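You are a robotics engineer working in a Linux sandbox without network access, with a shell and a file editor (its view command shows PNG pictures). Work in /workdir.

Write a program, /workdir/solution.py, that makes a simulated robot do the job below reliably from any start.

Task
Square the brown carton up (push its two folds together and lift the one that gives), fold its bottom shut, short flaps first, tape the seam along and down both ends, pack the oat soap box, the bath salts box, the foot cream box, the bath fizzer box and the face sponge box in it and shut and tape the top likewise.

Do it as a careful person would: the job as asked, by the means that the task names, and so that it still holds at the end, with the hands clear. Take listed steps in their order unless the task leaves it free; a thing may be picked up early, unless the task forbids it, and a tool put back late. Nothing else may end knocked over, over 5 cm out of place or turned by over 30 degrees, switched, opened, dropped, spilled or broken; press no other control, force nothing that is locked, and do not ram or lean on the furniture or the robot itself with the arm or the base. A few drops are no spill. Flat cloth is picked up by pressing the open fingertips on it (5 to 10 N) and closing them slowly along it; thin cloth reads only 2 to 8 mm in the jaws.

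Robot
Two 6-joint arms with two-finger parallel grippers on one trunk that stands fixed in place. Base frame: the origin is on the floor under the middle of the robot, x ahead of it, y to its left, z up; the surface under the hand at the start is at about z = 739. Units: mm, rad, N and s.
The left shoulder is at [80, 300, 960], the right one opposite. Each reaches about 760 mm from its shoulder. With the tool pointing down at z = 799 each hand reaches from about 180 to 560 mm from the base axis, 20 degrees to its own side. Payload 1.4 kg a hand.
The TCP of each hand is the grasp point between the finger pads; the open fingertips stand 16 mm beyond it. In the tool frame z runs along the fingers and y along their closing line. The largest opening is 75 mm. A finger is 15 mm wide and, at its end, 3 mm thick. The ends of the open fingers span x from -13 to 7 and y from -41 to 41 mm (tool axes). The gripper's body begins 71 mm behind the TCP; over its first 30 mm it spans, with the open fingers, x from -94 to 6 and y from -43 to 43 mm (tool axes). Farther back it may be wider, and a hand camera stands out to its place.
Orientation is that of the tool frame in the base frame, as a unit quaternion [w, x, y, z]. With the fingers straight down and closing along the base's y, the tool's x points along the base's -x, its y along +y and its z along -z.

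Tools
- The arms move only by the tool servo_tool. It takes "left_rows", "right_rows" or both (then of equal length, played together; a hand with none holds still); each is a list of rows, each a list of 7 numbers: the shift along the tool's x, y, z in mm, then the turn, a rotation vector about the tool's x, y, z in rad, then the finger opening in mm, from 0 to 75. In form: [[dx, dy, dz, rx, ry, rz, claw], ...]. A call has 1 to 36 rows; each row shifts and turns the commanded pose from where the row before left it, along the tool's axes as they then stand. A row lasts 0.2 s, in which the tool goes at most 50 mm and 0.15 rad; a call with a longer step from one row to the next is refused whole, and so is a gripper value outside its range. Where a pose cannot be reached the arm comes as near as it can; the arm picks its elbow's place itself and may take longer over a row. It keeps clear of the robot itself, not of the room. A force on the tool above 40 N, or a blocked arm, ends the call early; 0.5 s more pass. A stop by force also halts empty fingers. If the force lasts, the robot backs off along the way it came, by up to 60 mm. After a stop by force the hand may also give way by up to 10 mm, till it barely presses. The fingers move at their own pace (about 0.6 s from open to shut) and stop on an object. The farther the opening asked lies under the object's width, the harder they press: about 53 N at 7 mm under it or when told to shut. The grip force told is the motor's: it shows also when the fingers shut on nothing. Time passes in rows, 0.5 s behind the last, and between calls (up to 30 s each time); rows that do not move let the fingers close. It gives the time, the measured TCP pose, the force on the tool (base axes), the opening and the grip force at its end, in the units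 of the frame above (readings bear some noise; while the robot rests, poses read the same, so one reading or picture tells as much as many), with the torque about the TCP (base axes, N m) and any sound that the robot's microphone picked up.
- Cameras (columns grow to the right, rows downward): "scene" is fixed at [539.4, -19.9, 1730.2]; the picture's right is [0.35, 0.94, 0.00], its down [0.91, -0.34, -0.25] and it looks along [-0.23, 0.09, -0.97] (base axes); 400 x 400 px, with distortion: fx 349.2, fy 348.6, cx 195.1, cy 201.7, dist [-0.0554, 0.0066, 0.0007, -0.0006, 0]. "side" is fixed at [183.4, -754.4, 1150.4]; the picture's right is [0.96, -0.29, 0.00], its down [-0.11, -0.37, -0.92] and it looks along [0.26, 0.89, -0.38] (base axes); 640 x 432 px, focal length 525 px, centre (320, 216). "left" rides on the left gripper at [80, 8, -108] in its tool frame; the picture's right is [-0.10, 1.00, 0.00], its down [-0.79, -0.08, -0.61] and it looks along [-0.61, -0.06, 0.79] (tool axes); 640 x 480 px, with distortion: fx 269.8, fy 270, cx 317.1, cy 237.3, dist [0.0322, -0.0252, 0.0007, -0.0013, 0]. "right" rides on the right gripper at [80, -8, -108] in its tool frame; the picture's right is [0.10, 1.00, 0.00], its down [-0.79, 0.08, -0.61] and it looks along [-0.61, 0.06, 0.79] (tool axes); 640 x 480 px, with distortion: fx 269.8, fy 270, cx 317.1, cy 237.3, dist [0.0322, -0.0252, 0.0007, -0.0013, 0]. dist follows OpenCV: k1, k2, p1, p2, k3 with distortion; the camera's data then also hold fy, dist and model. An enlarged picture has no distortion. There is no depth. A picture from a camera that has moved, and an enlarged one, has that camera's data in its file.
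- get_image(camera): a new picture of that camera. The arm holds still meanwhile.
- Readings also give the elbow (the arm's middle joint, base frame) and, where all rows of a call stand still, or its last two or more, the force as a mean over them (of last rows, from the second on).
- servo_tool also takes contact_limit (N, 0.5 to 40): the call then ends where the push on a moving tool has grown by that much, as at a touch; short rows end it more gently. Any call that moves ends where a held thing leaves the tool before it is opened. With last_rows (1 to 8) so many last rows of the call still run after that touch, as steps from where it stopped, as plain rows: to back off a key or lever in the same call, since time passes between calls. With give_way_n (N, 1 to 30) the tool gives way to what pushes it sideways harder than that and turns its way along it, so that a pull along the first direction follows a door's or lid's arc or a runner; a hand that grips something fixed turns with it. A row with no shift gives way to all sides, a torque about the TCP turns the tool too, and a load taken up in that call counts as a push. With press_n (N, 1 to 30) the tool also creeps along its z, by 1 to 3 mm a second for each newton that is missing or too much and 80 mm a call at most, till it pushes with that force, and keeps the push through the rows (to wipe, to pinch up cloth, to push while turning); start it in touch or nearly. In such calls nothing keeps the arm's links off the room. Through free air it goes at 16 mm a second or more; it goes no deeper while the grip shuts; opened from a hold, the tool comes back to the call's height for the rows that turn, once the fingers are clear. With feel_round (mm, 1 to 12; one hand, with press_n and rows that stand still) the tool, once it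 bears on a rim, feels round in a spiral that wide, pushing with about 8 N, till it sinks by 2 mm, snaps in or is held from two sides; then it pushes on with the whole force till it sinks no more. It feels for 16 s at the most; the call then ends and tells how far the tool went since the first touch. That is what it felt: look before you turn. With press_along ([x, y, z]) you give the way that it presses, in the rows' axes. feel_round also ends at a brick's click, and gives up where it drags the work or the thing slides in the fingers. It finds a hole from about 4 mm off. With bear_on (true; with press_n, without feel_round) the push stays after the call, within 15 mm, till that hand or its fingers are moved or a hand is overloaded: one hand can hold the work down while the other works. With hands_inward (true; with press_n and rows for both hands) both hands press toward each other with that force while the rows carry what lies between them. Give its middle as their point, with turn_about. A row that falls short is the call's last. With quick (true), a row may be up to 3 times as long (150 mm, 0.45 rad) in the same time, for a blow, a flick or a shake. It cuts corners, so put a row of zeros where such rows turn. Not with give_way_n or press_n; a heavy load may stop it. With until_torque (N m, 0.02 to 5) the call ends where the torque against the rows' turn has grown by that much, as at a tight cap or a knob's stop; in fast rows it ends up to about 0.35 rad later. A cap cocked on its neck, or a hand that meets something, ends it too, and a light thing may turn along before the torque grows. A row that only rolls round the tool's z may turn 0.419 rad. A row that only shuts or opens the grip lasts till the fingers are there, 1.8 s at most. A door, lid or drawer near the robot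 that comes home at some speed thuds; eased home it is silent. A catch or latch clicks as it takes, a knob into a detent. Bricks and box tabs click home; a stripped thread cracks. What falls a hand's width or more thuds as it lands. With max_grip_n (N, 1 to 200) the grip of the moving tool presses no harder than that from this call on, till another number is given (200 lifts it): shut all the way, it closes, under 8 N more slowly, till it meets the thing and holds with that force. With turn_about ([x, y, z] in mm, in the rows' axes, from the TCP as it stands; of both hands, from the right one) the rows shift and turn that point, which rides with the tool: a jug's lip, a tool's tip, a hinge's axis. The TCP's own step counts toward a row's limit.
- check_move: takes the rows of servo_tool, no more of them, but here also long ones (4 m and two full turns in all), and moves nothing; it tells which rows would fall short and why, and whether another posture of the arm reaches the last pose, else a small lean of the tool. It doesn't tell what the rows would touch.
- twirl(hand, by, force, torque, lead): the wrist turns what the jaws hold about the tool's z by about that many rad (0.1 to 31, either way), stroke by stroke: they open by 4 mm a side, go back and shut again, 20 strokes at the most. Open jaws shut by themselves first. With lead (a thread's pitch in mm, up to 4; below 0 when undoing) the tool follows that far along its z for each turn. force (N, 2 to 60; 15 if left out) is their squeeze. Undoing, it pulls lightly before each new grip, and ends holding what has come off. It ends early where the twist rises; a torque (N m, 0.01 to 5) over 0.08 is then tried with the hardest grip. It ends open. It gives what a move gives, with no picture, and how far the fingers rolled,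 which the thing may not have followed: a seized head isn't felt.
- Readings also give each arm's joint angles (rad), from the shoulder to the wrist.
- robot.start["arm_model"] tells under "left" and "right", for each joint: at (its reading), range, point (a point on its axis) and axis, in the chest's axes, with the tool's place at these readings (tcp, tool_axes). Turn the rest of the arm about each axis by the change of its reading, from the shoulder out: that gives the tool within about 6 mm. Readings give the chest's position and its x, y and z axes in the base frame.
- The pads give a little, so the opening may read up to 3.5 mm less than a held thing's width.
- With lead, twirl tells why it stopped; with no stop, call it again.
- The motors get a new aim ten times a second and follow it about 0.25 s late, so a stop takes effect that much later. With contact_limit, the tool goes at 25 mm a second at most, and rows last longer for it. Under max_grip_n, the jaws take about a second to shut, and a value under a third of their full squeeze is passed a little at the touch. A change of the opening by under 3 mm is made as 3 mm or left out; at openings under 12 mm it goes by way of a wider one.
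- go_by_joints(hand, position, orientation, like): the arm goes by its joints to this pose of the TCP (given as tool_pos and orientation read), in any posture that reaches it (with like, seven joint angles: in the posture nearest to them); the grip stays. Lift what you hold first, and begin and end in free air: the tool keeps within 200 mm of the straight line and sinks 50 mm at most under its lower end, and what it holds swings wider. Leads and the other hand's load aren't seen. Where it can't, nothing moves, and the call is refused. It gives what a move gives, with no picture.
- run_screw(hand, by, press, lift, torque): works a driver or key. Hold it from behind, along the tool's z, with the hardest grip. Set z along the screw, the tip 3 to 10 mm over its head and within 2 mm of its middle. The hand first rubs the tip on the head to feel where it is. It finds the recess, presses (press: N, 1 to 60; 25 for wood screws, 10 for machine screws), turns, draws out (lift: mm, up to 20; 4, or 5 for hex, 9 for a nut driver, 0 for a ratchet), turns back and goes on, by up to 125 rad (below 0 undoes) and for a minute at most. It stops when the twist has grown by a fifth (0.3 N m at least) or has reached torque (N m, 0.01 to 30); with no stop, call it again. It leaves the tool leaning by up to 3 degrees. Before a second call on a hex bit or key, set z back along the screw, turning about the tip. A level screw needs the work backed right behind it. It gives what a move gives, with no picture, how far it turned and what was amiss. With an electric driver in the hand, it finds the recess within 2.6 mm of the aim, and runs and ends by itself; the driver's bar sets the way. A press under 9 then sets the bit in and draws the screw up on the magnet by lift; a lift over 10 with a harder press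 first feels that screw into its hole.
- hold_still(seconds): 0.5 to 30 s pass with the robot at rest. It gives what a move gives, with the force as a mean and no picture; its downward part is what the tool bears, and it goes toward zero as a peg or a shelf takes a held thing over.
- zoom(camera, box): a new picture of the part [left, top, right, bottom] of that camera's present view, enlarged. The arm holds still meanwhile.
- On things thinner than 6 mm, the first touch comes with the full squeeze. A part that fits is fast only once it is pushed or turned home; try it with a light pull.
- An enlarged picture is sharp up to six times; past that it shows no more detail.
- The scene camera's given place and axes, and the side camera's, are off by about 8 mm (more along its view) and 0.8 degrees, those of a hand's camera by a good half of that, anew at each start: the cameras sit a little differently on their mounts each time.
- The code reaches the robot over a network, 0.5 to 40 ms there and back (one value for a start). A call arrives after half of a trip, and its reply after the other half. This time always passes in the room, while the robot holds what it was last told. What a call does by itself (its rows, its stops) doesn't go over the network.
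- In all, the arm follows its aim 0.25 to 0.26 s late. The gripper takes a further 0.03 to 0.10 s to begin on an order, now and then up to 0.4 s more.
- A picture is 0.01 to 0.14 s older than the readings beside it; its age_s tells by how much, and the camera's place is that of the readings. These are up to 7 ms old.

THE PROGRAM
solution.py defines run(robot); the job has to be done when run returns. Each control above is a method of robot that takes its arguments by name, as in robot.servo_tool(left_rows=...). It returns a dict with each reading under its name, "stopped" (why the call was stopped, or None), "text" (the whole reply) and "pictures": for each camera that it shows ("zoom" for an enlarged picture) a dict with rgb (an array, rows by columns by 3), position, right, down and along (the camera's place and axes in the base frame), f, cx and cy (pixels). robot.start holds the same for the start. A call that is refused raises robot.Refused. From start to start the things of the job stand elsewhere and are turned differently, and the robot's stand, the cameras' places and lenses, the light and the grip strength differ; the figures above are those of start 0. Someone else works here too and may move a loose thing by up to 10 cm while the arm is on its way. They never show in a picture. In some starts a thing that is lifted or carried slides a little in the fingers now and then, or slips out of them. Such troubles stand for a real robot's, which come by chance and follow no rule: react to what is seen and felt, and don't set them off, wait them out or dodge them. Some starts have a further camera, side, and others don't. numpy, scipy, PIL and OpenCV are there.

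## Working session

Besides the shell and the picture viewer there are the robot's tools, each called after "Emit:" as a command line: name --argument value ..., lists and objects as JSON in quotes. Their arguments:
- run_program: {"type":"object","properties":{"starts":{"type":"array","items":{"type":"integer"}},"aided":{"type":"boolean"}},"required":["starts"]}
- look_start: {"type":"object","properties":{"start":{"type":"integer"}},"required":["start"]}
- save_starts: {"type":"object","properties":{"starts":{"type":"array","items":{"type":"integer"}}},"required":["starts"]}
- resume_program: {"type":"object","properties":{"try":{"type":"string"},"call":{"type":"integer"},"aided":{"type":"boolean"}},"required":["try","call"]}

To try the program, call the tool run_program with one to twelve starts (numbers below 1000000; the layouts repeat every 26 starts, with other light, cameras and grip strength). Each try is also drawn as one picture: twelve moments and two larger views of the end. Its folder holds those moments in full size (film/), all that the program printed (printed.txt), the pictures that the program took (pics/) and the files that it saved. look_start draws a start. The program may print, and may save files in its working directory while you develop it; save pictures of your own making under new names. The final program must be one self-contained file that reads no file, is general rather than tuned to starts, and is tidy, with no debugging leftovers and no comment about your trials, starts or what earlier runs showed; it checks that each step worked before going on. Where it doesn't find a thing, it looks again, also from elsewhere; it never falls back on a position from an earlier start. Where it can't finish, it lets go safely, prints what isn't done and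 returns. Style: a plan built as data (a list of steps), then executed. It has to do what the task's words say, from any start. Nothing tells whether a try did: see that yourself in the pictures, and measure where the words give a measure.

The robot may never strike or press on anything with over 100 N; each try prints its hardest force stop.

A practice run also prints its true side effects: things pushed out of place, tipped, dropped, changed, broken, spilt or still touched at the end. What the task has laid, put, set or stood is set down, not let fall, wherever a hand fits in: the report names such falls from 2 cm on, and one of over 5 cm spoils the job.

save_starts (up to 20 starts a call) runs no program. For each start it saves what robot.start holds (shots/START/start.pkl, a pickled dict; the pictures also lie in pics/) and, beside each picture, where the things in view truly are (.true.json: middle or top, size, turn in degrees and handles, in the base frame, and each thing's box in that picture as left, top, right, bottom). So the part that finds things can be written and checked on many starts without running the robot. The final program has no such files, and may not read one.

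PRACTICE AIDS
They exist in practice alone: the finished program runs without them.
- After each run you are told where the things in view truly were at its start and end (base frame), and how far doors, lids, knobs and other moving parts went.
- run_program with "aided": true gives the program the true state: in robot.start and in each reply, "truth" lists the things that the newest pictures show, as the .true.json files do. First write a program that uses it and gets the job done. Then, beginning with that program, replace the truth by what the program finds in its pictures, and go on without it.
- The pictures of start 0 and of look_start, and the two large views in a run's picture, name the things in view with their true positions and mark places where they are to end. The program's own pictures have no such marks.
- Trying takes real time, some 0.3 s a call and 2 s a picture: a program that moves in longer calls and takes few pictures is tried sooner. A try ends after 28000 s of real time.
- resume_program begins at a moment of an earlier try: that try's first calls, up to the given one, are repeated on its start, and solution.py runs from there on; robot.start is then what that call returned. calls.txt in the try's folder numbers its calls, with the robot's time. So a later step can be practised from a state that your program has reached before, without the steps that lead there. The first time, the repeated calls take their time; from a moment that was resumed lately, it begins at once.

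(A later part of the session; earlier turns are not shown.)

Emit:
run_program --starts '[133,140,147,149,1018,1017,171,178,156,166,179,161]' --aided true

```text
start 133: the program ran to its end; ended at 1091 s after 581 calls; force stops 1, the hardest at 40 N; side effects: none; picture: runs/128_start133/film.png
truly, at the start (base frame, mm): oat soap box middle [534.0, 258.0, 755.0], turned -94.0 degrees; brown carton inside top [526.0, -128.0, 810.0], turned -79.0 degrees; bath salts box middle [624.0, 254.0, 758.0], turned -89.0 degrees; foot cream box middle [576.0, 158.0, 755.0], turned -180.0 degrees; bath fizzer box middle [528.0, 80.0, 759.0], turned 174.0 degrees; face sponge box middle [618.0, 79.0, 754.0], turned -177.0 degrees; brown carton left bottom flap middle [480.0, -101.0, 740.0], turned to 0.0 degrees (shut 90.0, open 0.0); brown carton front bottom flap middle [483.0, -136.0, 734.0], turned to 0.0 degrees (shut 90.0, open 0.0); gift tray middle [577.0, 172.0, 738.0], turned 178.0 degrees; brown carton left wall middle [564.0, -85.0, 740.0], turned to 2.0 degrees (shut 90.0, open 0.0); brown carton back bottom flap middle [511.0, -284.0, 743.0], turned to 0.0 degrees (shut 90.0, open 0.0); brown carton right bottom flap middle [521.0, -318.0, 736.0], turned to -0.0 degrees (shut 90.0, open 0.0)
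truly, at the end (base frame, mm): brown carton middle [455.0, -178.0, 858.0], turned -44.0 degrees; oat soap box middle [547.0, 283.0, 755.0], turned -94.0 degrees; brown carton inside top [508.0, -122.0, 903.0], turned -44.0 degrees; bath salts box middle [637.0, 278.0, 758.0], turned -89.0 degrees; foot cream box middle [587.0, 183.0, 755.0], turned 180.0 degrees; bath fizzer box middle [541.0, 119.0, 759.0], turned 178.0 degrees; face sponge box middle [629.0, 104.0, 754.0], turned -178.0 degrees; brown carton front bottom flap middle [476.0, -156.0, 932.0], turned to 52.3 degrees (shut 90.0, open 0.0); brown carton left bottom flap middle [455.0, -72.0, 907.0], turned to 87.4 degrees (shut 90.0, open 0.0); brown carton left wall middle [428.0, -45.0, 858.0], turned to 89.6 degrees (shut 90.0, open 0.0); brown carton front top flap middle [455.0, -177.0, 770.0], turned to 0.4 degrees (shut 90.0, open 0.0); brown carton right bottom flap middle [562.0, -173.0, 907.0], turned to 87.4 degrees (shut 90.0, open 0.0); brown carton back bottom flap middle [541.0, -89.0, 932.0], turned to 52.4 degrees (shut 90.0, open 0.0); brown carton left top flap middle [428.0, -45.0, 773.0], turned to 1.0 degrees (shut 90.0, open 0.0); brown carton right wall middle [589.0, -200.0, 858.0], turned to 89.6 degrees (shut 90.0, open 0.0); brown carton back wall middle [562.0, -67.0, 858.0], turned to 90.4 degrees (shut 90.0, open 0.0)
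truly, parts that move: brown carton left bottom flap turns from 90 (shut) to 0 (open) degrees: 0 at the start, 0 to 142.5 on the way, 87.4 at the end; brown carton front bottom flap turns from 90 (shut) to 0 (open) degrees: 0 at the start, -0.1 to 90.3 on the way, 52.3 at the end; brown carton left wall turns from 90 (shut) to 0 (open) degrees: 2 at the start, 2 to 135 on the way, 89.6 at the end; brown carton back bottom flap turns from 90 (shut) to 0 (open) degrees: 0 at the start, -2 to 90.3 on the way, 52.4 at the end; brown carton right bottom flap turns from 90 (shut) to 0 (open) degrees: -0 at the start, -0 to 143.4 on the way, 87.4 at the end; brown carton left top flap turns from 90 (shut) to 0 (open) degrees: 0 at the start, 0 to 1 on the way, 1 at the end; brown carton front top flap turns from 90 (shut) to 0 (open) degrees: 0 at the start, 0 to 1.4 on the way, 0.4 at the end; brown carton back wall turns from 90 (shut) to 0 (open) degrees: 178 at the start, 45 to 178 on the way, 90.4 at the end
[2] stopped in row 2 (left hand): the force on the tool passed its limit a
[6] the tape gun has slipped from the fingers
[6] the tape gun is not to be seen
[6] the tape gun is not to be seen
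[6] the tape gun is not to be seen
[6] the tape gun is not to be seen
[6] the tape gun is not to be seen
[6] STOPPED
last step 6

start 140: the program ran to its end; ended at 1806 s after 979 calls; force stops 0; side effects: none; picture: runs/128_start140/film.png
truly, at the start (base frame, mm): brown carton middle [402.0, 141.0, 738.0], turned -28.0 degrees; oat soap box middle [367.0, 489.0, 760.0], turned 147.0 degrees; brown carton inside top [381.0, 102.0, 815.0], turned -28.0 degrees; bath salts box middle [319.0, 413.0, 763.0], turned 152.0 degrees; foot cream box middle [259.0, 502.0, 760.0], turned 61.0 degrees; bath fizzer box middle [215.0, 583.0, 764.0], turned 55.0 degrees; face sponge box middle [170.0, 505.0, 759.0], turned 64.0 degrees; brown carton left bottom flap middle [331.0, 82.0, 745.0], turned to 0.0 degrees (shut 90.0, open 0.0); brown carton front bottom flap middle [360.0, 63.0, 738.0], turned to 0.0 degrees (shut 90.0, open 0.0); brown carton left wall middle [371.0, 158.0, 745.0], turned to 2.0 degrees (shut 90.0, open 0.0); gift tray middle [271.0, 495.0, 743.0], turned 59.0 degrees; brown carton back bottom flap middle [493.0, -8.0, 748.0], turned to 0.0 degrees (shut 90.0, open 0.0); brown carton right bottom flap middle [525.0, -21.0, 741.0], turned to -0.0 degrees (shut 90.0, open 0.0); brown carton back wall middle [534.0, 71.0, 748.0], turned to 178.0 degrees (shut 90.0, open 0.0); brown carton left top flap middle [410.0, 233.0, 745.0], turned to 0.0 degrees (shut 90.0, open 0.0); brown carton front top flap middle [443.0, 220.0, 738.0], turned to 0.0 degrees (shut 90.0, open 0.0)
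truly, at the end (base frame, mm): brown carton middle [557.0, 117.0, 789.0], turned -24.0 degrees; oat soap box middle [504.0, 2.0, 760.0], turned 156.0 degrees; brown carton inside top [526.0, 46.0, 744.0], turned -24.0 degrees; bath salts box middle [545.0, 89.0, 763.0], turned 156.0 degrees; foot cream box middle [526.0, 46.0, 760.0], turned -24.0 degrees; bath fizzer box middle [511.0, 21.0, 796.0], turned -22.0 degrees; face sponge box middle [539.0, 79.0, 797.0], turned -113.0 degrees; brown carton left top flap middle [459.0, 76.0, 836.0], turned to 90.0 degrees (shut 90.0, open 0.0); brown carton left wall middle [424.0, 91.0, 789.0], turned to 89.6 degrees (shut 90.0, open 0.0); gift tray middle [271.0, 495.0, 743.0], turned 59.0 degrees; brown carton front top flap middle [541.0, 82.0, 840.0], turned to 90.3 degrees (shut 90.0, open 0.0); brown carton left bottom flap middle [459.0, 76.0, 742.0], turned to 89.7 degrees (shut 90.0, open 0.0); brown carton back top flap middle [511.0, 10.0, 840.0], turned to 90.3 degrees (shut 90.0, open 0.0); brown carton back wall middle [495.0, -25.0, 789.0], turned to 90.4 degrees (shut 90.0, open 0.0)
truly, parts that move: brown carton left bottom flap turns from 90 (shut) to 0 (open) degrees: 0 at the start, -0.1 to 143.2 on the way, 89.7 at the end; brown carton front bottom flap turns from 90 (shut) to 0 (open) degrees: 0 at the start, -0.1 to 90.3 on the way, 90 at the end; brown carton left wall turns from 90 (shut) to 0 (open) degrees: 2 at the start, 2 to 135 on the way, 89.6 at the end; brown carton back bottom flap turns from 90 (shut) to 0 (open) degrees: 0 at the start, -2.7 to 90.3 on the way, 90 at the end; brown carton right bottom flap turns from 90 (shut) to 0 (open) degrees: -0 at the start, -0.5 to 143.2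 on the way, 89.7 at the end; brown carton back wall turns from 90 (shut) to 0 (open) degrees: 178 at the start, 45 to 178 on the way, 90.4 at the end; brown carton left top flap turns from 90 (shut) to 0 (open) degrees: 0 at the start, 0 to 145.9 on the way, 90 at the end; brown carton front top flap turns from 90 (shut) to 0 (open) degrees: 0 at the start, -1.7 to 90.3 on the way, 90.3 at the end
last step 19

start 147: the program ran to its end; ended at 1865 s after 1028 calls; force stops 0; side effects: none; picture: runs/128_start147/film.png
truly, at the start (base frame, mm): brown carton middle [542.0, 200.0, 749.0], turned -56.0 degrees; oat soap box middle [462.0, 483.0, 771.0], turned -150.0 degrees; brown carton inside top [506.0, 175.0, 826.0], turned -56.0 degrees; bath salts box middle [507.0, 405.0, 774.0], turned -145.0 degrees; foot cream box middle [401.0, 393.0, 771.0], turned 124.0 degrees; bath fizzer box middle [309.0, 390.0, 775.0], turned 118.0 degrees; face sponge box middle [358.0, 314.0, 770.0], turned 127.0 degrees; gift tray middle [413.0, 400.0, 754.0], turned 122.0 degrees; brown carton left bottom flap middle [453.0, 181.0, 756.0], turned to 0.0 degrees (shut 90.0, open 0.0); brown carton left wall middle [523.0, 229.0, 756.0], turned to 2.0 degrees (shut 90.0, open 0.0); brown carton front bottom flap middle [469.0, 150.0, 749.0], turned to 0.0 degrees (shut 90.0, open 0.0); brown carton left top flap middle [593.0, 277.0, 756.0], turned to 0.0 degrees (shut 90.0, open 0.0); brown carton back bottom flap middle [554.0, 26.0, 759.0], turned to 0.0 degrees (shut 90.0, open 0.0); brown carton right bottom flap middle [577.0, 0.0, 752.0], turned to -0.0 degrees (shut 90.0, open 0.0); brown carton front top flap middle [616.0, 251.0,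 749.0], turned to 0.0 degrees (shut 90.0, open 0.0); brown carton back wall middle [627.0, 77.0, 759.0], turned to 178.0 degrees (shut 90.0, open 0.0)
truly, at the end (base frame, mm): brown carton middle [484.0, -10.0, 800.0], turned 156.0 degrees; oat soap box middle [490.0, 18.0, 769.0], turned 156.0 degrees; brown carton inside top [515.0, 60.0, 755.0], turned 156.0 degrees; bath salts box middle [532.0, 108.0, 774.0], turned 156.0 degrees; foot cream box middle [512.0, 63.0, 771.0], turned 156.0 degrees; bath fizzer box middle [498.0, 26.0, 807.0], turned 66.0 degrees; face sponge box middle [528.0, 97.0, 808.0], turned 65.0 degrees; brown carton right top flap middle [446.0, 91.0, 847.0], turned to 90.0 degrees (shut 90.0, open 0.0); brown carton right wall middle [411.0, 106.0, 800.0], turned to 88.5 degrees (shut 90.0, open 0.0); gift tray middle [413.0, 400.0, 754.0], turned 122.0 degrees; brown carton back top flap middle [527.0, 97.0, 851.0], turned to 90.3 degrees (shut 90.0, open 0.0); brown carton right bottom flap middle [446.0, 91.0, 753.0], turned to 89.7 degrees (shut 90.0, open 0.0); brown carton front top flap middle [499.0, 25.0, 851.0], turned to 90.3 degrees (shut 90.0, open 0.0); brown carton back wall middle [542.0, 132.0, 800.0], turned to 91.5 degrees (shut 90.0, open 0.0)
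truly, parts that move: brown carton left bottom flap turns from 90 (shut) to 0 (open) degrees: 0 at the start, 0 to 143.8 on the way, 89.7 at the end; brown carton left wall turns from 90 (shut) to 0 (open) degrees: 2 at the start, 2 to 135 on the way, 88.5 at the end; brown carton front bottom flap turns from 90 (shut) to 0 (open) degrees: 0 at the start, 0 to 90.3 on the way, 90 at the end; brown carton left top flap turns from 90 (shut) to 0 (open) degrees: 0 at the start, -0.5 to 144.2 on the way, 90 at the end; brown carton back bottom flap turns from 90 (shut) to 0 (open) degrees: 0 at the start, -1.7 to 90.3 on the way, 90 at the end; brown carton right bottom flap turns from 90 (shut) to 0 (open) degrees: -0 at the start, -0 to 143.3 on the way, 89.7 at the end; brown carton front top flap turns from 90 (shut) to 0 (open) degrees: 0 at the start, -1.5 to 90.3 on the way, 90.3 at the end; brown carton back wall turns from 90 (shut) to 0 (open) degrees: 178 at the start, 45 to 178 on the way, 91.5 at the end
last step 19

start 149: the program ran to its end; ended at 1790 s after 1047 calls; force stops 0; side effects: none; picture: runs/128_start149/film.png
truly, at the start (base frame, mm): brown carton middle [419.0, 148.0, 746.0], turned -47.0 degrees; oat soap box middle [163.0, 467.0, 767.0], turned -53.0 degrees; brown carton inside top [387.0, 118.0, 823.0], turned -47.0 degrees; bath salts box middle [235.0, 521.0, 770.0], turned -48.0 degrees; foot cream box middle [260.0, 417.0, 767.0], turned -139.0 degrees; bath fizzer box middle [274.0, 326.0, 771.0], turned -145.0 degrees; face sponge box middle [343.0, 384.0, 766.0], turned -136.0 degrees; brown carton front bottom flap middle [354.0, 88.0, 746.0], turned to 0.0 degrees (shut 90.0, open 0.0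); brown carton left bottom flap middle [333.0, 116.0, 752.0], turned to 0.0 degrees (shut 90.0, open 0.0); gift tray middle [251.0, 428.0, 751.0], turned -141.0 degrees; brown carton back bottom flap middle [457.0, -22.0, 755.0], turned to 0.0 degrees (shut 90.0, open 0.0); brown carton left wall middle [395.0, 174.0, 752.0], turned to 2.0 degrees (shut 90.0, open 0.0); brown carton right bottom flap middle [483.0, -45.0, 749.0], turned to -0.0 degrees (shut 90.0, open 0.0); brown carton back wall middle [522.0, 39.0, 755.0], turned to 178.0 degrees (shut 90.0, open 0.0); brown carton right wall middle [546.0, 13.0, 749.0], turned to 2.0 degrees (shut 90.0, open 0.0); brown carton left top flap middle [458.0, 232.0, 752.0], turned to 0.0 degrees (shut 90.0, open 0.0)
truly, at the end (base frame, mm): brown carton middle [551.0, 116.0, 797.0], turned -24.0 degrees; oat soap box middle [498.0, 2.0, 767.0], turned 156.0 degrees; brown carton inside top [520.0, 46.0, 752.0], turned -24.0 degrees; bath salts box middle [538.0, 93.0, 770.0], turned -24.0 degrees; foot cream box middle [519.0, 44.0, 767.0], turned 156.0 degrees; bath fizzer box middle [509.0, 19.0, 803.0], turned -114.0 degrees; face sponge box middle [535.0, 79.0, 804.0], turned 156.0 degrees; gift tray middle [251.0, 428.0, 751.0], turned -141.0 degrees; brown carton left top flap middle [453.0, 76.0, 843.0], turned to 90.0 degrees (shut 90.0, open 0.0); brown carton left wall middle [418.0, 91.0, 797.0], turned to 89.8 degrees (shut 90.0, open 0.0); brown carton front top flap middle [536.0, 81.0, 847.0], turned to 90.3 degrees (shut 90.0, open 0.0); brown carton left bottom flap middle [453.0, 76.0, 750.0], turned to 89.7 degrees (shut 90.0, open 0.0); brown carton back wall middle [489.0, -24.0, 797.0],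 turned to 90.2 degrees (shut 90.0, open 0.0); brown carton back top flap middle [505.0, 11.0, 847.0], turned to 90.3 degrees (shut 90.0, open 0.0)
truly, parts that move: brown carton front bottom flap turns from 90 (shut) to 0 (open) degrees: 0 at the start, 0 to 90.3 on the way, 90 at the end; brown carton left bottom flap turns from 90 (shut) to 0 (open) degrees: 0 at the start, 0 to 143.5 on the way, 89.7 at the end; brown carton back bottom flap turns from 90 (shut) to 0 (open) degrees: 0 at the start, -1.8 to 90.3 on the way, 90 at the end; brown carton left wall turns from 90 (shut) to 0 (open) degrees: 2 at the start, 2 to 135 on the way, 89.8 at the end; brown carton right bottom flap turns from 90 (shut) to 0 (open) degrees: -0 at the start, -0 to 143.4 on the way, 89.7 at the end; brown carton back wall turns from 90 (shut) to 0 (open) degrees: 178 at the start, 45 to 178 on the way, 90.2 at the end; brown carton right wall turns from 90 (shut) to 0 (open) degrees: 2 at the start, 2 to 135 on the way, 89.8 at the end; brown carton left top flap turns from 90 (shut) to 0 (open) degrees: 0 at the start, 0 to 145.9 on the way, 90 at the end
[11] the oat soap box has been moved out of the hand's reach
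[11] the fingers do not get down to the oat soap box
last step 19

start 1018: the program ran to its end; ended at 1715 s after 917 calls; force stops 0; side effects: none; picture: runs/128_start1018/film.png
truly, at the start (base frame, mm): brown carton middle [322.0, -82.0, 751.0], turned -93.0 degrees; oat soap box middle [433.0, 145.0, 772.0], turned 3.0 degrees; brown carton inside top [278.0, -79.0, 827.0], turned -93.0 degrees; bath salts box middle [427.0, 235.0, 775.0], turned 8.0 degrees; foot cream box middle [527.0, 199.0, 772.0], turned -83.0 degrees; bath fizzer box middle [611.0, 160.0, 776.0], turned -89.0 degrees; face sponge box middle [601.0, 250.0, 771.0], turned -80.0 degrees; brown carton left wall middle [324.0, -47.0, 757.0], turned to 2.0 degrees (shut 90.0, open 0.0); brown carton left top flap middle [409.0, -52.0, 757.0], turned to 0.0 degrees (shut 90.0, open 0.0); brown carton left bottom flap middle [239.0, -42.0, 757.0], turned to 0.0 degrees (shut 90.0, open 0.0); brown carton front top flap middle [411.0, -87.0, 751.0], turned to 0.0 degrees (shut 90.0, open 0.0); brown carton front bottom flap middle [233.0, -77.0, 751.0], turned to 0.0 degrees (shut 90.0, open 0.0); brown carton back wall middle [313.0, -232.0, 760.0], turned to 178.0 degrees (shut 90.0, open 0.0); brown carton back top flap middle [402.0, -237.0, 760.0], turned to 0.0 degrees (shut 90.0, open 0.0); brown carton back bottom flap middle [224.0, -226.0, 760.0], turned to 0.0 degrees (shut 90.0, open 0.0); brown carton right wall middle [311.0, -267.0, 753.0], turned to 2.0 degrees (shut 90.0, open 0.0)
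truly, at the end (base frame, mm): brown carton middle [353.0, -162.0, 801.0], turned 118.0 degrees; oat soap box middle [376.0, -147.0, 772.0], turned -62.0 degrees; brown carton inside top [420.0, -126.0, 757.0], turned 118.0 degrees; bath salts box middle [464.0, -102.0, 775.0], turned -62.0 degrees; foot cream box middle [420.0, -126.0, 772.0], turned 118.0 degrees; bath fizzer box middle [396.0, -142.0, 808.0], turned 116.0 degrees; face sponge box middle [454.0, -110.0, 809.0], turned -61.0 degrees; brown carton front top flap middle [386.0, -144.0, 852.0], turned to 90.0 degrees (shut 90.0, open 0.0); brown carton left top flap middle [455.0, -191.0, 848.0], turned to 90.1 degrees (shut 90.0, open 0.0); brown carton right top flap middle [386.0, -61.0, 848.0], turned to 90.1 degrees (shut 90.0, open 0.0); brown carton back top flap middle [455.0, -108.0, 852.0], turned to 90.3 degrees (shut 90.0, open 0.0); brown carton left wall middle [473.0, -225.0, 801.0], turned to 90.0 degrees (shut 90.0, open 0.0); brown carton front bottom flap middle [386.0, -144.0, 751.0], turned to 90.0 degrees (shut 90.0, open 0.0); red tape gun middle [258.0, -516.0, 785.0], turned -17.0 degrees; brown carton left bottom flap middle [455.0, -191.0, 754.0], turned to 89.7 degrees (shut 90.0, open 0.0); brown carton right wall middle [368.0, -27.0, 801.0], turned to 90.0 degrees (shut 90.0, open 0.0)
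truly, parts that move: brown carton left wall turns from 90 (shut) to 0 (open) degrees: 2 at the start, 2 to 135 on the way, 90 at the end; brown carton left top flap turns from 90 (shut) to 0 (open) degrees: 0 at the start, -0.9 to 146 on the way, 90.1 at the end; brown carton left bottom flap turns from 90 (shut) to 0 (open) degrees: 0 at the start, -0.4 to 143.2 on the way, 89.7 at the end; brown carton front top flap turns from 90 (shut) to 0 (open) degrees: 0 at the start, -1.5 to 90.3 on the way, 90 at the end; brown carton front bottom flap turns from 90 (shut) to 0 (open) degrees: 0 at the start, -0.7 to 90.3 on the way, 90 at the end; brown carton back wall turns from 90 (shut) to 0 (open) degrees: 178 at the start, 45 to 178 on the way, 90 at the end; brown carton back top flap turns from 90 (shut) to 0 (open) degrees: 0 at the start, -1.6 to 90.4 on the way, 90.3 at the end; brown carton back bottom flap turns from 90 (shut) to 0 (open) degrees: 0 at the start, -2.1 to 90.3 on the way, 90 at the end
[9] the bath salts box does not show in the carton
last step 19

start 1017: the program ran to its end; ended at 1268 s after 618 calls; force stops 0; side effects: none; picture: runs/128_start1017/film.png
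truly, at the start (base frame, mm): oat soap box middle [534.0, 258.0, 773.0], turned -94.0 degrees; brown carton inside top [526.0, -128.0, 828.0], turned -79.0 degrees; bath salts box middle [624.0, 254.0, 776.0], turned -89.0 degrees; foot cream box middle [576.0, 158.0, 773.0], turned -180.0 degrees; bath fizzer box middle [528.0, 80.0, 777.0], turned 174.0 degrees; face sponge box middle [618.0, 79.0, 772.0], turned -177.0 degrees; brown carton left bottom flap middle [480.0, -101.0, 758.0], turned to 0.0 degrees (shut 90.0, open 0.0); brown carton front bottom flap middle [483.0, -136.0, 752.0], turned to 0.0 degrees (shut 90.0, open 0.0); brown carton left wall middle [564.0, -85.0, 758.0], turned to 2.0 degrees (shut 90.0, open 0.0); brown carton back bottom flap middle [511.0, -284.0, 761.0], turned to 0.0 degrees (shut 90.0, open 0.0); brown carton right bottom flap middle [521.0, -318.0, 754.0], turned to -0.0 degrees (shut 90.0, open 0.0); gift tray middle [577.0, 172.0, 756.0], turned 178.0 degrees; brown carton back wall middle [598.0, -267.0, 761.0], turned to 178.0 degrees (shut 90.0, open 0.0); brown carton left top flap middle [647.0, -70.0, 758.0], turned to 0.0 degrees (shut 90.0, open 0.0); brown carton front top flap middle [657.0, -103.0, 752.0], turned to 0.0 degrees (shut 90.0, open 0.0); brown carton right wall middle [605.0, -302.0, 754.0], turned to 2.0 degrees (shut 90.0, open 0.0)
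truly, at the end (base frame, mm): brown carton middle [515.0, -103.0, 802.0], turned -106.0 degrees; oat soap box middle [536.0, 272.0, 773.0], turned -93.0 degrees; brown carton inside top [442.0, -82.0, 758.0], turned -106.0 degrees; bath salts box middle [626.0, 269.0, 776.0], turned -88.0 degrees; foot cream box middle [580.0, 173.0, 773.0], turned -179.0 degrees; bath fizzer box middle [534.0, 108.0, 777.0], turned -178.0 degrees; face sponge box middle [623.0, 95.0, 772.0], turned -176.0 degrees; brown carton left top flap middle [473.0, 25.0, 887.0], turned to 1.2 degrees (shut 90.0, open 0.0); brown carton back top flap middle [368.0, -60.0, 891.0], turned to 0.6 degrees (shut 90.0, open 0.0); brown carton right top flap middle [410.0, -189.0, 887.0], turned to 0.0 degrees (shut 90.0, open 0.0); brown carton left wall middle [473.0, 26.0, 802.0], turned to 89.8 degrees (shut 90.0, open 0.0); brown carton back wall middle [368.0, -60.0, 802.0], turned to 90.2 degrees (shut 90.0, open 0.0); brown carton right wall middle [410.0, -189.0, 802.0], turned to 89.8 degrees (shut 90.0, open 0.0); brown carton left bottom flap middle [462.0, -11.0, 755.0], turned to 89.9 degrees (shut 90.0, open 0.0); brown carton back bottom flap middle [404.0, -71.0, 752.0], turned to 90.2 degrees (shut 90.0, open 0.0); brown carton front top flap middle [515.0, -103.0, 891.0], turned to 0.6 degrees (shut 90.0, open 0.0)
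truly, parts that move: brown carton left bottom flap turns from 90 (shut) to 0 (open) degrees: 0 at the start, 0 to 142.5 on the way, 89.9 at the end; brown carton front bottom flap turns from 90 (shut) to 0 (open) degrees: 0 at the start, 0 to 90.3 on the way, 90.2 at the end; brown carton left wall turns from 90 (shut) to 0 (open) degrees: 2 at the start, 2 to 135 on the way, 89.8 at the end; brown carton back bottom flap turns from 90 (shut) to 0 (open) degrees: 0 at the start, -1.9 to 90.3 on the way, 90.2 at the end; brown carton right bottom flap turns from 90 (shut) to 0 (open) degrees: -0 at the start, -0 to 143.2 on the way, 89.9 at the end; brown carton back wall turns from 90 (shut) to 0 (open) degrees: 178 at the start, 45 to 178 on the way, 90.2 at the end; brown carton left top flap turns from 90 (shut) to 0 (open) degrees: 0 at the start, 0 to 1.4 on the way, 1.2 at the end; brown carton front top flap turns from 90 (shut) to 0 (open) degrees: 0 at the start, -1.7 to 1.6 on the way, 0.6 at the end
[9] the oat soap box has been moved out of the hand's reach
[9] the arms have no room for packing the oat soap box
[9] the arms have no room for packing the oat soap box
[9] the arms have no room for packing the oat soap box
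[9] the arms have no room for packing the oat soap box
[9] the arms have no room for packing the oat soap box
[9] STOPPED
last step 9

start 171: the program ran to its end; ended at 1790 s after 1081 calls; force stops 0; side effects: none; picture: runs/128_start171/film.png
truly, at the start (base frame, mm): oat soap box middle [592.0, 95.0, 768.0], turned -111.0 degrees; brown carton inside top [393.0, -207.0, 823.0], turned -127.0 degrees; bath salts box middle [676.0, 63.0, 771.0], turned -106.0 degrees; foot cream box middle [602.0, -13.0, 768.0], turned 163.0 degrees; bath fizzer box middle [532.0, -74.0, 772.0], turned 157.0 degrees; face sponge box middle [618.0, -102.0, 767.0], turned 166.0 degrees; brown carton back bottom flap middle [267.0, -299.0, 756.0], turned to 0.0 degrees (shut 90.0, open 0.0); brown carton front bottom flap middle [358.0, -180.0, 747.0], turned to 0.0 degrees (shut 90.0, open 0.0); brown carton left bottom flap middle [383.0, -154.0, 753.0], turned to 0.0 degrees (shut 90.0, open 0.0); brown carton back wall middle [338.0, -353.0, 756.0], turned to 178.0 degrees (shut 90.0, open 0.0); brown carton right bottom flap middle [249.0, -329.0, 749.0], turned to -0.0 degrees (shut 90.0, open 0.0); brown carton left wall middle [450.0, -206.0, 753.0], turned to 2.0 degrees (shut 90.0, open 0.0); brown carton right wall middle [317.0, -381.0, 749.0], turned to 2.0 degrees (shut 90.0, open 0.0); brown carton back top flap middle [409.0, -407.0, 756.0], turned to 0.0 degrees (shut 90.0, open 0.0); brown carton front top flap middle [500.0, -288.0, 747.0], turned to 0.0 degrees (shut 90.0, open 0.0); brown carton left top flap middle [518.0, -257.0, 753.0], turned to 0.0 degrees (shut 90.0, open 0.0)
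truly, at the end (base frame, mm): brown carton middle [485.0, -6.0, 797.0], turned -114.0 degrees; oat soap box middle [373.0, 47.0, 768.0], turned 66.0 degrees; brown carton inside top [415.0, 25.0, 753.0], turned -114.0 degrees; bath salts box middle [459.0, 8.0, 771.0], turned -115.0 degrees; foot cream box middle [417.0, 25.0, 768.0], turned -116.0 degrees; bath fizzer box middle [532.0, -34.0, 772.0], turned 151.0 degrees; face sponge box middle [448.0, 14.0, 805.0], turned 158.0 degrees; brown carton back top flap middle [346.0, 58.0, 886.0], turned to 0.6 degrees (shut 90.0, open 0.0); brown carton back wall middle [346.0, 59.0, 797.0], turned to 89.4 degrees (shut 90.0, open 0.0); brown carton right top flap middle [369.0, -76.0, 882.0], turned to -0.3 degrees (shut 90.0, open 0.0); brown carton left top flap middle [462.0, 128.0, 882.0], turned to 0.1 degrees (shut 90.0, open 0.0); brown carton right wall middle [369.0, -76.0, 797.0], turned to 90.6 degrees (shut 90.0, open 0.0); brown carton front top flap middle [486.0, -7.0, 886.0], turned to -1.5 degrees (shut 90.0, open 0.0); brown carton back bottom flap middle [381.0, 43.0, 747.0], turned to 90.1 degrees (shut 90.0, open 0.0); brown carton right bottom flap middle [386.0, -41.0, 750.0], turned to 89.8 degrees (shut 90.0, open 0.0); brown carton left wall middle [462.0, 128.0, 797.0], turned to 90.6 degrees (shut 90.0, open 0.0)
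truly, parts that move: brown carton back bottom flap turns from 90 (shut) to 0 (open) degrees: 0 at the start, -1.7 to 90.3 on the way, 90.1 at the end; brown carton front bottom flap turns from 90 (shut) to 0 (open) degrees: 0 at the start, -0.8 to 90.3 on the way, 90.1 at the end; brown carton left bottom flap turns from 90 (shut) to 0 (open) degrees: 0 at the start, 0 to 144.5 on the way, 89.8 at the end; brown carton back wall turns from 90 (shut) to 0 (open) degrees: 178 at the start, 45 to 178 on the way, 89.4 at the end; brown carton right bottom flap turns from 90 (shut) to 0 (open) degrees: -0 at the start, -0.9 to 143.4 on the way, 89.8 at the end; brown carton left wall turns from 90 (shut) to 0 (open) degrees: 2 at the start, 2 to 135 on the way, 90.6 at the end; brown carton right wall turns from 90 (shut) to 0 (open) degrees: 2 at the start, 2 to 135 on the way, 90.6 at the end; brown carton back top flap turns from 90 (shut) to 0 (open) degrees: 0 at the start, 0 to 2.2 on the way, 0.6 at the end
[13] the fingers do not get down to the foot cream box
[14] the face sponge box has been moved out of the hand's reach
[14] the face sponge box has been moved out of the hand's reach
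[14] the left hand has met something on its way
[14] the face sponge box has been moved out of the hand's reach
[15] the bath fizzer box has been moved out of the hand's reach
[15] the arms have no room for packing the bath fizzer box
[15] the arms have no room for packing the bath fizzer box
[15] the arms have no room for packing the bath fizzer box
[15] the arms have no room for packing the bath fizzer box
[15] the arms have no room for packing the bath fizzer box
[15] STOPPED
last step 15

start 178: the program ran to its end; ended at 1777 s after 949 calls; force stops 0; side effects: none; picture: runs/128_start178/film.png
truly, at the start (base frame, mm): oat soap box middle [433.0, 283.0, 763.0], turned -72.0 degrees; brown carton inside top [516.0, -96.0, 819.0], turned -101.0 degrees; bath salts box middle [518.0, 313.0, 766.0], turned -67.0 degrees; foot cream box middle [509.0, 206.0, 763.0], turned -158.0 degrees; bath fizzer box middle [494.0, 115.0, 767.0], turned -164.0 degrees; face sponge box middle [578.0, 148.0, 762.0], turned -155.0 degrees; brown carton front bottom flap middle [472.0, -88.0, 742.0], turned to 0.0 degrees (shut 90.0, open 0.0); brown carton left bottom flap middle [483.0, -54.0, 748.0], turned to 0.0 degrees (shut 90.0, open 0.0); brown carton back bottom flap middle [443.0, -235.0, 751.0], turned to 0.0 degrees (shut 90.0, open 0.0); gift tray middle [505.0, 219.0, 747.0], turned -160.0 degrees; brown carton right bottom flap middle [440.0, -270.0, 744.0], turned to -0.0 degrees (shut 90.0, open 0.0); brown carton left wall middle [566.0, -70.0, 748.0], turned to 2.0 degrees (shut 90.0, open 0.0); brown carton back wall middle [531.0, -252.0, 751.0], turned to 178.0 degrees (shut 90.0, open 0.0); brown carton right wall middle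 [524.0, -287.0, 744.0], turned to 2.0 degrees (shut 90.0, open 0.0); brown carton left top flap middle [650.0, -87.0, 748.0], turned to 0.0 degrees (shut 90.0, open 0.0); brown carton front top flap middle [647.0, -122.0, 742.0], turned to 0.0 degrees (shut 90.0, open 0.0)
truly, at the end (base frame, mm): brown carton middle [551.0, -47.0, 792.0], turned -41.0 degrees; oat soap box middle [471.0, -144.0, 763.0], turned 139.0 degrees; brown carton inside top [501.0, -105.0, 748.0], turned -41.0 degrees; bath salts box middle [536.0, -70.0, 766.0], turned 139.0 degrees; foot cream box middle [503.0, -106.0, 763.0], turned -41.0 degrees; bath fizzer box middle [485.0, -129.0, 799.0], turned -43.0 degrees; face sponge box middle [527.0, -80.0, 800.0], turned -41.0 degrees; brown carton back top flap middle [476.0, -135.0, 843.0], turned to 90.3 degrees (shut 90.0, open 0.0); brown carton back wall middle [451.0, -164.0, 792.0], turned to 90.2 degrees (shut 90.0, open 0.0); brown carton left top flap middle [445.0, -58.0, 839.0], turned to 90.2 degrees (shut 90.0, open 0.0); brown carton left wall middle [416.0, -33.0, 792.0], turned to 89.8 degrees (shut 90.0, open 0.0); brown carton right top flap middle [557.0, -154.0, 839.0], turned to 90.2 degrees (shut 90.0, open 0.0); gift tray middle [505.0, 219.0, 747.0], turned -160.0 degrees; brown carton front top flap middle [526.0, -76.0, 843.0], turned to 90.3 degrees (shut 90.0, open 0.0); brown carton back bottom flap middle [476.0, -135.0, 742.0], turned to 90.0 degrees (shut 90.0, open 0.0); brown carton left bottom flap middle [445.0, -58.0, 746.0], turned to 89.7 degrees (shut 90.0, open 0.0)
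truly, parts that move: brown carton front bottom flap turns from 90 (shut) to 0 (open) degrees: 0 at the start, 0 to 90.3 on the way, 90 at the end; brown carton left bottom flap turns from 90 (shut) to 0 (open) degrees: 0 at the start, 0 to 145 on the way, 89.7 at the end; brown carton back bottom flap turns from 90 (shut) to 0 (open) degrees: 0 at the start, -2.7 to 90.3 on the way, 90 at the end; brown carton right bottom flap turns from 90 (shut) to 0 (open) degrees: -0 at the start, -0 to 143.4 on the way, 89.7 at the end; brown carton left wall turns from 90 (shut) to 0 (open) degrees: 2 at the start, 2 to 135 on the way, 89.8 at the end; brown carton back wall turns from 90 (shut) to 0 (open) degrees: 178 at the start, 45 to 178 on the way, 90.2 at the end; brown carton right wall turns from 90 (shut) to 0 (open) degrees: 2 at the start, 2 to 135 on the way, 89.8 at the end; brown carton left top flap turns from 90 (shut) to 0 (open) degrees: 0 at the start, -1.7 to 146 on the way, 90.2 at the end
last step 19

start 156: the program ran to its end; ended at 2284 s after 1282 calls; force stops 0; side effects: none; picture: runs/128_start156/film.png
truly, at the start (base frame, mm): oat soap box middle [637.0, 45.0, 754.0], turned -156.0 degrees; brown carton inside top [378.0, -244.0, 810.0], turned -151.0 degrees; bath salts box middle [674.0, -37.0, 757.0], turned -151.0 degrees; foot cream box middle [567.0, -39.0, 754.0], turned 118.0 degrees; bath fizzer box middle [475.0, -32.0, 758.0], turned 112.0 degrees; face sponge box middle [515.0, -112.0, 753.0], turned 121.0 degrees; brown carton back bottom flap middle [226.0, -279.0, 742.0], turned to 0.0 degrees (shut 90.0, open 0.0); brown carton back wall middle [270.0, -356.0, 742.0], turned to 178.0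 degrees (shut 90.0, open 0.0); brown carton front bottom flap middle [357.0, -205.0, 733.0], turned to 0.0 degrees (shut 90.0, open 0.0); brown carton left bottom flap middle [389.0, -191.0, 740.0], turned to 0.0 degrees (shut 90.0, open 0.0); brown carton right bottom flap middle [197.0, -299.0, 736.0], turned to -0.0 degrees (shut 90.0, open 0.0); brown carton left wall middle [431.0, -265.0, 740.0], turned to 2.0 degrees (shut 90.0, open 0.0); brown carton right wall middle [239.0, -373.0, 736.0], turned to 2.0 degrees (shut 90.0, open 0.0); brown carton back top flap middle [313.0, -433.0, 742.0], turned to 0.0 degrees (shut 90.0, open 0.0); brown carton front top flap middle [444.0, -360.0, 733.0], turned to 0.0 degrees (shut 90.0, open 0.0); brown carton left top flap middle [472.0, -339.0, 740.0], turned to 0.0 degrees (shut 90.0, open 0.0)
truly, at the end (base frame, mm): brown carton middle [378.0, -188.0, 784.0], turned -123.0 degrees; oat soap box middle [272.0, -120.0, 755.0], turned 57.0 degrees; brown carton inside top [313.0, -146.0, 739.0], turned -123.0 degrees; bath salts box middle [353.0, -176.0, 758.0], turned -123.0 degrees; foot cream box middle [314.0, -147.0, 755.0], turned 56.0 degrees; bath fizzer box middle [290.0, -132.0, 791.0], turned 145.0 degrees; face sponge box middle [343.0, -170.0, 792.0], turned 57.0 degrees; brown carton right top flap middle [260.0, -228.0, 866.0], turned to 22.7 degrees (shut 90.0, open 0.0); brown carton front top flap middle [378.0, -189.0, 873.0], turned to -1.4 degrees (shut 90.0, open 0.0); brown carton left top flap middle [366.0, -65.0, 866.0], turned to 22.7 degrees (shut 90.0, open 0.0); brown carton back top flap middle [249.0, -104.0, 873.0], turned to -0.4 degrees (shut 90.0, open 0.0); brown carton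 right wall middle [252.0, -240.0, 784.0], turned to 89.8 degrees (shut 90.0, open 0.0); brown carton left wall middle [374.0, -53.0, 784.0], turned to 89.8 degrees (shut 90.0, open 0.0); brown carton back wall middle [249.0, -104.0, 784.0], turned to 90.2 degrees (shut 90.0, open 0.0); brown carton right bottom flap middle [273.0, -208.0, 737.0], turned to 89.8 degrees (shut 90.0, open 0.0); brown carton left bottom flap middle [354.0, -85.0, 737.0], turned to 89.8 degrees (shut 90.0, open 0.0)
truly, parts that move: brown carton back bottom flap turns from 90 (shut) to 0 (open) degrees: 0 at the start, -1.7 to 90.3 on the way, 90.1 at the end; brown carton back wall turns from 90 (shut) to 0 (open) degrees: 178 at the start, 45 to 178 on the way, 90.2 at the end; brown carton front bottom flap turns from 90 (shut) to 0 (open) degrees: 0 at the start, -0.6 to 90.3 on the way, 90.1 at the end; brown carton left bottom flap turns from 90 (shut) to 0 (open) degrees: 0 at the start, 0 to 144.9 on the way, 89.8 at the end; brown carton right bottom flap turns from 90 (shut) to 0 (open) degrees: -0 at the start, -0.3 to 143.3 on the way, 89.8 at the end; brown carton left wall turns from 90 (shut) to 0 (open) degrees: 2 at the start, 2 to 135 on the way, 89.8 at the end; brown carton right wall turns from 90 (shut) to 0 (open) degrees: 2 at the start, 2 to 135 on the way, 89.8 at the end; brown carton back top flap turns from 90 (shut) to 0 (open) degrees: 0 at the start, -0.5 to 1.7 on the way, -0.4 at the end
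[11] the fingers have missed the bath salts box
[11] the left hand has met something on its way
[11] the bath salts box has slipped from the fingers
[11] the bath salts box has slipped from the fingers
[13] the fingers do not get down to the foot cream box
[14] the face sponge box has slipped from the fingers
[16] the arms have no room for the short flaps
[16] the arms have no room for the short flaps
[16] the arms have no room for the short flaps
[16] the arms have no room for the short flaps
[16] the arms have no room for the short flaps
[16] the arms have no room for the short flaps
[16] STOPPED
last step 16

start 166: the program ran to its end; ended at 1798 s after 1034 calls; force stops 0; side effects: none; picture: runs/128_start166/film.png
truly, at the start (base frame, mm): brown carton middle [402.0, 141.0, 735.0], turned -28.0 degrees; oat soap box middle [367.0, 489.0, 756.0], turned 147.0 degrees; brown carton inside top [381.0, 102.0, 812.0], turned -28.0 degrees; bath salts box middle [319.0, 413.0, 759.0], turned 152.0 degrees; foot cream box middle [259.0, 502.0, 756.0], turned 61.0 degrees; bath fizzer box middle [215.0, 583.0, 760.0], turned 55.0 degrees; face sponge box middle [169.0, 505.0, 755.0], turned 64.0 degrees; brown carton left bottom flap middle [331.0, 83.0, 742.0], turned to 0.0 degrees (shut 90.0, open 0.0); brown carton front bottom flap middle [360.0, 63.0, 735.0], turned to 0.0 degrees (shut 90.0, open 0.0); gift tray middle [271.0, 495.0, 740.0], turned 59.0 degrees; brown carton left wall middle [371.0, 158.0, 742.0], turned to 2.0 degrees (shut 90.0, open 0.0); brown carton back bottom flap middle [493.0, -7.0, 744.0], turned to 0.0 degrees (shut 90.0, open 0.0); brown carton right bottom flap middle [525.0, -20.0, 738.0],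 turned to -0.0 degrees (shut 90.0, open 0.0); brown carton back wall middle [534.0, 71.0, 744.0], turned to 178.0 degrees (shut 90.0, open 0.0); brown carton left top flap middle [410.0, 233.0, 742.0], turned to 0.0 degrees (shut 90.0, open 0.0); brown carton front top flap middle [443.0, 220.0, 735.0], turned to 0.0 degrees (shut 90.0, open 0.0)
truly, at the end (base frame, mm): brown carton middle [502.0, -26.0, 786.0], turned 154.0 degrees; oat soap box middle [511.0, 0.0, 757.0], turned 154.0 degrees; brown carton inside top [535.0, 43.0, 741.0], turned 154.0 degrees; bath salts box middle [553.0, 90.0, 760.0], turned 154.0 degrees; foot cream box middle [532.0, 44.0, 757.0], turned -25.0 degrees; bath fizzer box middle [522.0, 16.0, 793.0], turned -25.0 degrees; face sponge box middle [548.0, 77.0, 794.0], turned -115.0 degrees; gift tray middle [271.0, 495.0, 740.0], turned 59.0 degrees; brown carton right wall middle [433.0, 92.0, 786.0], turned to 88.9 degrees (shut 90.0, open 0.0); brown carton right top flap middle [468.0, 76.0, 833.0], turned to 90.0 degrees (shut 90.0, open 0.0); brown carton back top flap middle [550.0, 79.0, 836.0], turned to 90.3 degrees (shut 90.0, open 0.0); brown carton right bottom flap middle [468.0, 76.0, 739.0], turned to 89.7 degrees (shut 90.0, open 0.0); brown carton front top flap middle [519.0, 8.0, 836.0], turned to 90.3 degrees (shut 90.0, open 0.0)
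truly, parts that move: brown carton left bottom flap turns from 90 (shut) to 0 (open) degrees: 0 at the start, -0.5 to 143.5 on the way, 89.7 at the end; brown carton front bottom flap turns from 90 (shut) to 0 (open) degrees: 0 at the start, 0 to 90.3 on the way, 90 at the end; brown carton left wall turns from 90 (shut) to 0 (open) degrees: 2 at the start, 2 to 135 on the way, 88.9 at the end; brown carton back bottom flap turns from 90 (shut) to 0 (open) degrees: 0 at the start, -1.9 to 90.3 on the way, 90 at the end; brown carton right bottom flap turns from 90 (shut) to 0 (open) degrees: -0 at the start, -0 to 145.5 on the way, 89.7 at the end; brown carton back wall turns from 90 (shut) to 0 (open) degrees: 178 at the start, 45 to 178 on the way, 91.1 at the end; brown carton left top flap turns from 90 (shut) to 0 (open) degrees: 0 at the start, -2.3 to 144 on the way, 90 at the end; brown carton front top flap turns from 90 (shut) to 0 (open) degrees: 0 at the start, -1.5 to 90.3 on the way, 90.3 at the end
[13] the foot cream box has slipped from the fingers
last step 19

start 179: the program ran to its end; ended at 1863 s after 1033 calls; force stops 0; side effects: none; picture: runs/128_start179/film.png
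truly, at the start (base frame, mm): brown carton middle [461.0, 232.0, 734.0], turned -47.0 degrees; oat soap box middle [254.0, 366.0, 755.0], turned 23.0 degrees; brown carton inside top [429.0, 202.0, 811.0], turned -47.0 degrees; bath salts box middle [217.0, 448.0, 758.0], turned 28.0 degrees; foot cream box middle [324.0, 449.0, 755.0], turned -63.0 degrees; bath fizzer box middle [416.0, 441.0, 759.0], turned -69.0 degrees; face sponge box middle [376.0, 522.0, 754.0], turned -60.0 degrees; gift tray middle [311.0, 443.0, 739.0], turned -65.0 degrees; brown carton front bottom flap middle [397.0, 172.0, 734.0], turned to 0.0 degrees (shut 90.0, open 0.0); brown carton left wall middle [437.0, 258.0, 741.0], turned to 2.0 degrees (shut 90.0, open 0.0); brown carton left bottom flap middle [375.0, 200.0, 741.0], turned to 0.0 degrees (shut 90.0, open 0.0); brown carton back bottom flap middle [499.0, 62.0, 743.0], turned to 0.0 degrees (shut 90.0, open 0.0); brown carton left top flap middle [499.0, 316.0, 741.0], turned to 0.0 degrees (shut 90.0, open 0.0); brown carton right bottom flap middle [526.0, 40.0, 737.0], turned to -0.0 degrees (shut 90.0, open 0.0); brown carton front top flap middle [526.0, 293.0, 734.0], turned to 0.0 degrees (shut 90.0, open 0.0); brown carton back wall middle [564.0, 123.0, 743.0], turned to 178.0 degrees (shut 90.0, open 0.0)
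truly, at the end (base frame, mm): brown carton middle [502.0, -6.0, 785.0], turned 157.0 degrees; oat soap box middle [508.0, 21.0, 755.0], turned -23.0 degrees; brown carton inside top [531.0, 65.0, 740.0], turned 157.0 degrees; bath salts box middle [549.0, 111.0, 758.0], turned -23.0 degrees; foot cream box middle [530.0, 65.0, 756.0], turned -23.0 degrees; bath fizzer box middle [518.0, 28.0, 791.0], turned -23.0 degrees; face sponge box middle [544.0, 100.0, 792.0], turned -22.0 degrees; gift tray middle [311.0, 442.0, 739.0], turned -65.0 degrees; brown carton right top flap middle [463.0, 93.0, 832.0], turned to 90.0 degrees (shut 90.0, open 0.0); brown carton right wall middle [428.0, 108.0, 785.0], turned to 89.7 degrees (shut 90.0, open 0.0); brown carton back top flap middle [546.0, 101.0, 835.0], turned to 90.3 degrees (shut 90.0, open 0.0); brown carton right bottom flap middle [463.0, 93.0, 738.0], turned to 89.7 degrees (shut 90.0, open 0.0); brown carton front top flap middle [516.0, 29.0, 835.0], turned to 90.3 degrees (shut 90.0, open 0.0); brown carton back wall middle [560.0, 136.0, 785.0], turned to 90.3 degrees (shut 90.0, open 0.0)
truly, parts that move: brown carton front bottom flap turns from 90 (shut) to 0 (open) degrees: 0 at the start, 0 to 90.3 on the way, 90 at the end; brown carton left wall turns from 90 (shut) to 0 (open) degrees: 2 at the start, 2 to 135 on the way, 89.7 at the end; brown carton left bottom flap turns from 90 (shut) to 0 (open) degrees: 0 at the start, -0.1 to 143.5 on the way, 89.7 at the end; brown carton back bottom flap turns from 90 (shut) to 0 (open) degrees: 0 at the start, -1.6 to 90.3 on the way, 90 at the end; brown carton left top flap turns from 90 (shut) to 0 (open) degrees: 0 at the start, 0 to 143.7 on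 the way, 90 at the end; brown carton right bottom flap turns from 90 (shut) to 0 (open) degrees: -0 at the start, -0 to 145.4 on the way, 89.7 at the end; brown carton front top flap turns from 90 (shut) to 0 (open) degrees: 0 at the start, -1.5 to 90.4 on the way, 90.3 at the end; brown carton back wall turns from 90 (shut) to 0 (open) degrees: 178 at the start, 45 to 178 on the way, 90.3 at the end
last step 19

start 161: the program ran to its end; ended at 1885 s after 1110 calls; force stops 0; side effects: none; picture: runs/128_start161/film.png
truly, at the start (base frame, mm): brown carton middle [472.0, 63.0, 750.0], turned -86.0 degrees; oat soap box middle [619.0, 340.0, 771.0], turned 129.0 degrees; brown carton inside top [428.0, 60.0, 827.0], turned -86.0 degrees; bath salts box middle [550.0, 282.0, 774.0], turned 134.0 degrees; foot cream box middle [520.0, 385.0, 771.0], turned 43.0 degrees; bath fizzer box middle [502.0, 476.0, 775.0], turned 37.0 degrees; face sponge box middle [436.0, 415.0, 770.0], turned 46.0 degrees; brown carton front bottom flap middle [383.0, 56.0, 750.0], turned to 0.0 degrees (shut 90.0, open 0.0); brown carton left bottom flap middle [385.0, 92.0, 757.0], turned to 0.0 degrees (shut 90.0, open 0.0); brown carton back bottom flap middle [394.0, -93.0, 759.0], turned to 0.0 degrees (shut 90.0, open 0.0); brown carton right bottom flap middle [401.0, -128.0, 753.0], turned to -0.0 degrees (shut 90.0, open 0.0); brown carton left wall middle [469.0, 98.0, 757.0], turned to 2.0 degrees (shut 90.0, open 0.0); brown carton back wall middle [483.0, -86.0, 759.0], turned to 178.0 degrees (shut 90.0, open 0.0); brown carton right wall middle [486.0, -122.0, 753.0], turned to 2.0 degrees (shut 90.0, open 0.0); brown carton left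 top flap middle [554.0, 104.0, 757.0], turned to 0.0 degrees (shut 90.0, open 0.0); gift tray middle [529.0, 375.0, 755.0], turned 41.0 degrees
truly, at the end (base frame, mm): brown carton middle [597.0, 3.0, 801.0], turned -37.0 degrees; oat soap box middle [517.0, -95.0, 770.0], turned 143.0 degrees; brown carton inside top [550.0, -59.0, 756.0], turned -37.0 degrees; bath salts box middle [577.0, -19.0, 775.0], turned 145.0 degrees; foot cream box middle [542.0, -58.0, 772.0], turned 144.0 degrees; bath fizzer box middle [528.0, -82.0, 807.0], turned -126.0 degrees; face sponge box middle [565.0, -29.0, 809.0], turned -34.0 degrees; brown carton back wall middle [504.0, -120.0, 801.0], turned to 90.1 degrees (shut 90.0, open 0.0); brown carton back top flap middle [527.0, -89.0, 851.0], turned to 90.3 degrees (shut 90.0, open 0.0); brown carton left top flap middle [492.0, -14.0, 848.0], turned to 90.2 degrees (shut 90.0, open 0.0); gift tray middle [532.0, 377.0, 755.0], turned 43.0 degrees; brown carton left wall middle [461.0, 9.0, 801.0], turned to 89.9 degrees (shut 90.0, open 0.0); red tape gun middle [572.0, -314.0, 784.0], turned 2.0 degrees
truly, parts that move: brown carton front bottom flap turns from 90 (shut) to 0 (open) degrees: 0 at the start, 0 to 90.3 on the way, 90 at the end; brown carton left bottom flap turns from 90 (shut) to 0 (open) degrees: 0 at the start, 0 to 143.2 on the way, 89.7 at the end; brown carton back bottom flap turns from 90 (shut) to 0 (open) degrees: 0 at the start, -1.9 to 90.3 on the way, 90 at the end; brown carton right bottom flap turns from 90 (shut) to 0 (open) degrees: -0 at the start, -0 to 146.2 on the way, 89.7 at the end; brown carton left wall turns from 90 (shut) to 0 (open) degrees: 2 at the start, 2 to 135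 on the way, 89.9 at the end; brown carton back wall turns from 90 (shut) to 0 (open) degrees: 178 at the start, 45 to 178 on the way, 90.1 at the end; brown carton right wall turns from 90 (shut) to 0 (open) degrees: 2 at the start, 2 to 135 on the way, 89.9 at the end; brown carton left top flap turns from 90 (shut) to 0 (open) degrees: 0 at the start, -0.7 to 145.8 on the way, 90.2 at the end
[11] the arms have no room for packing the oat soap box
last step 19
```

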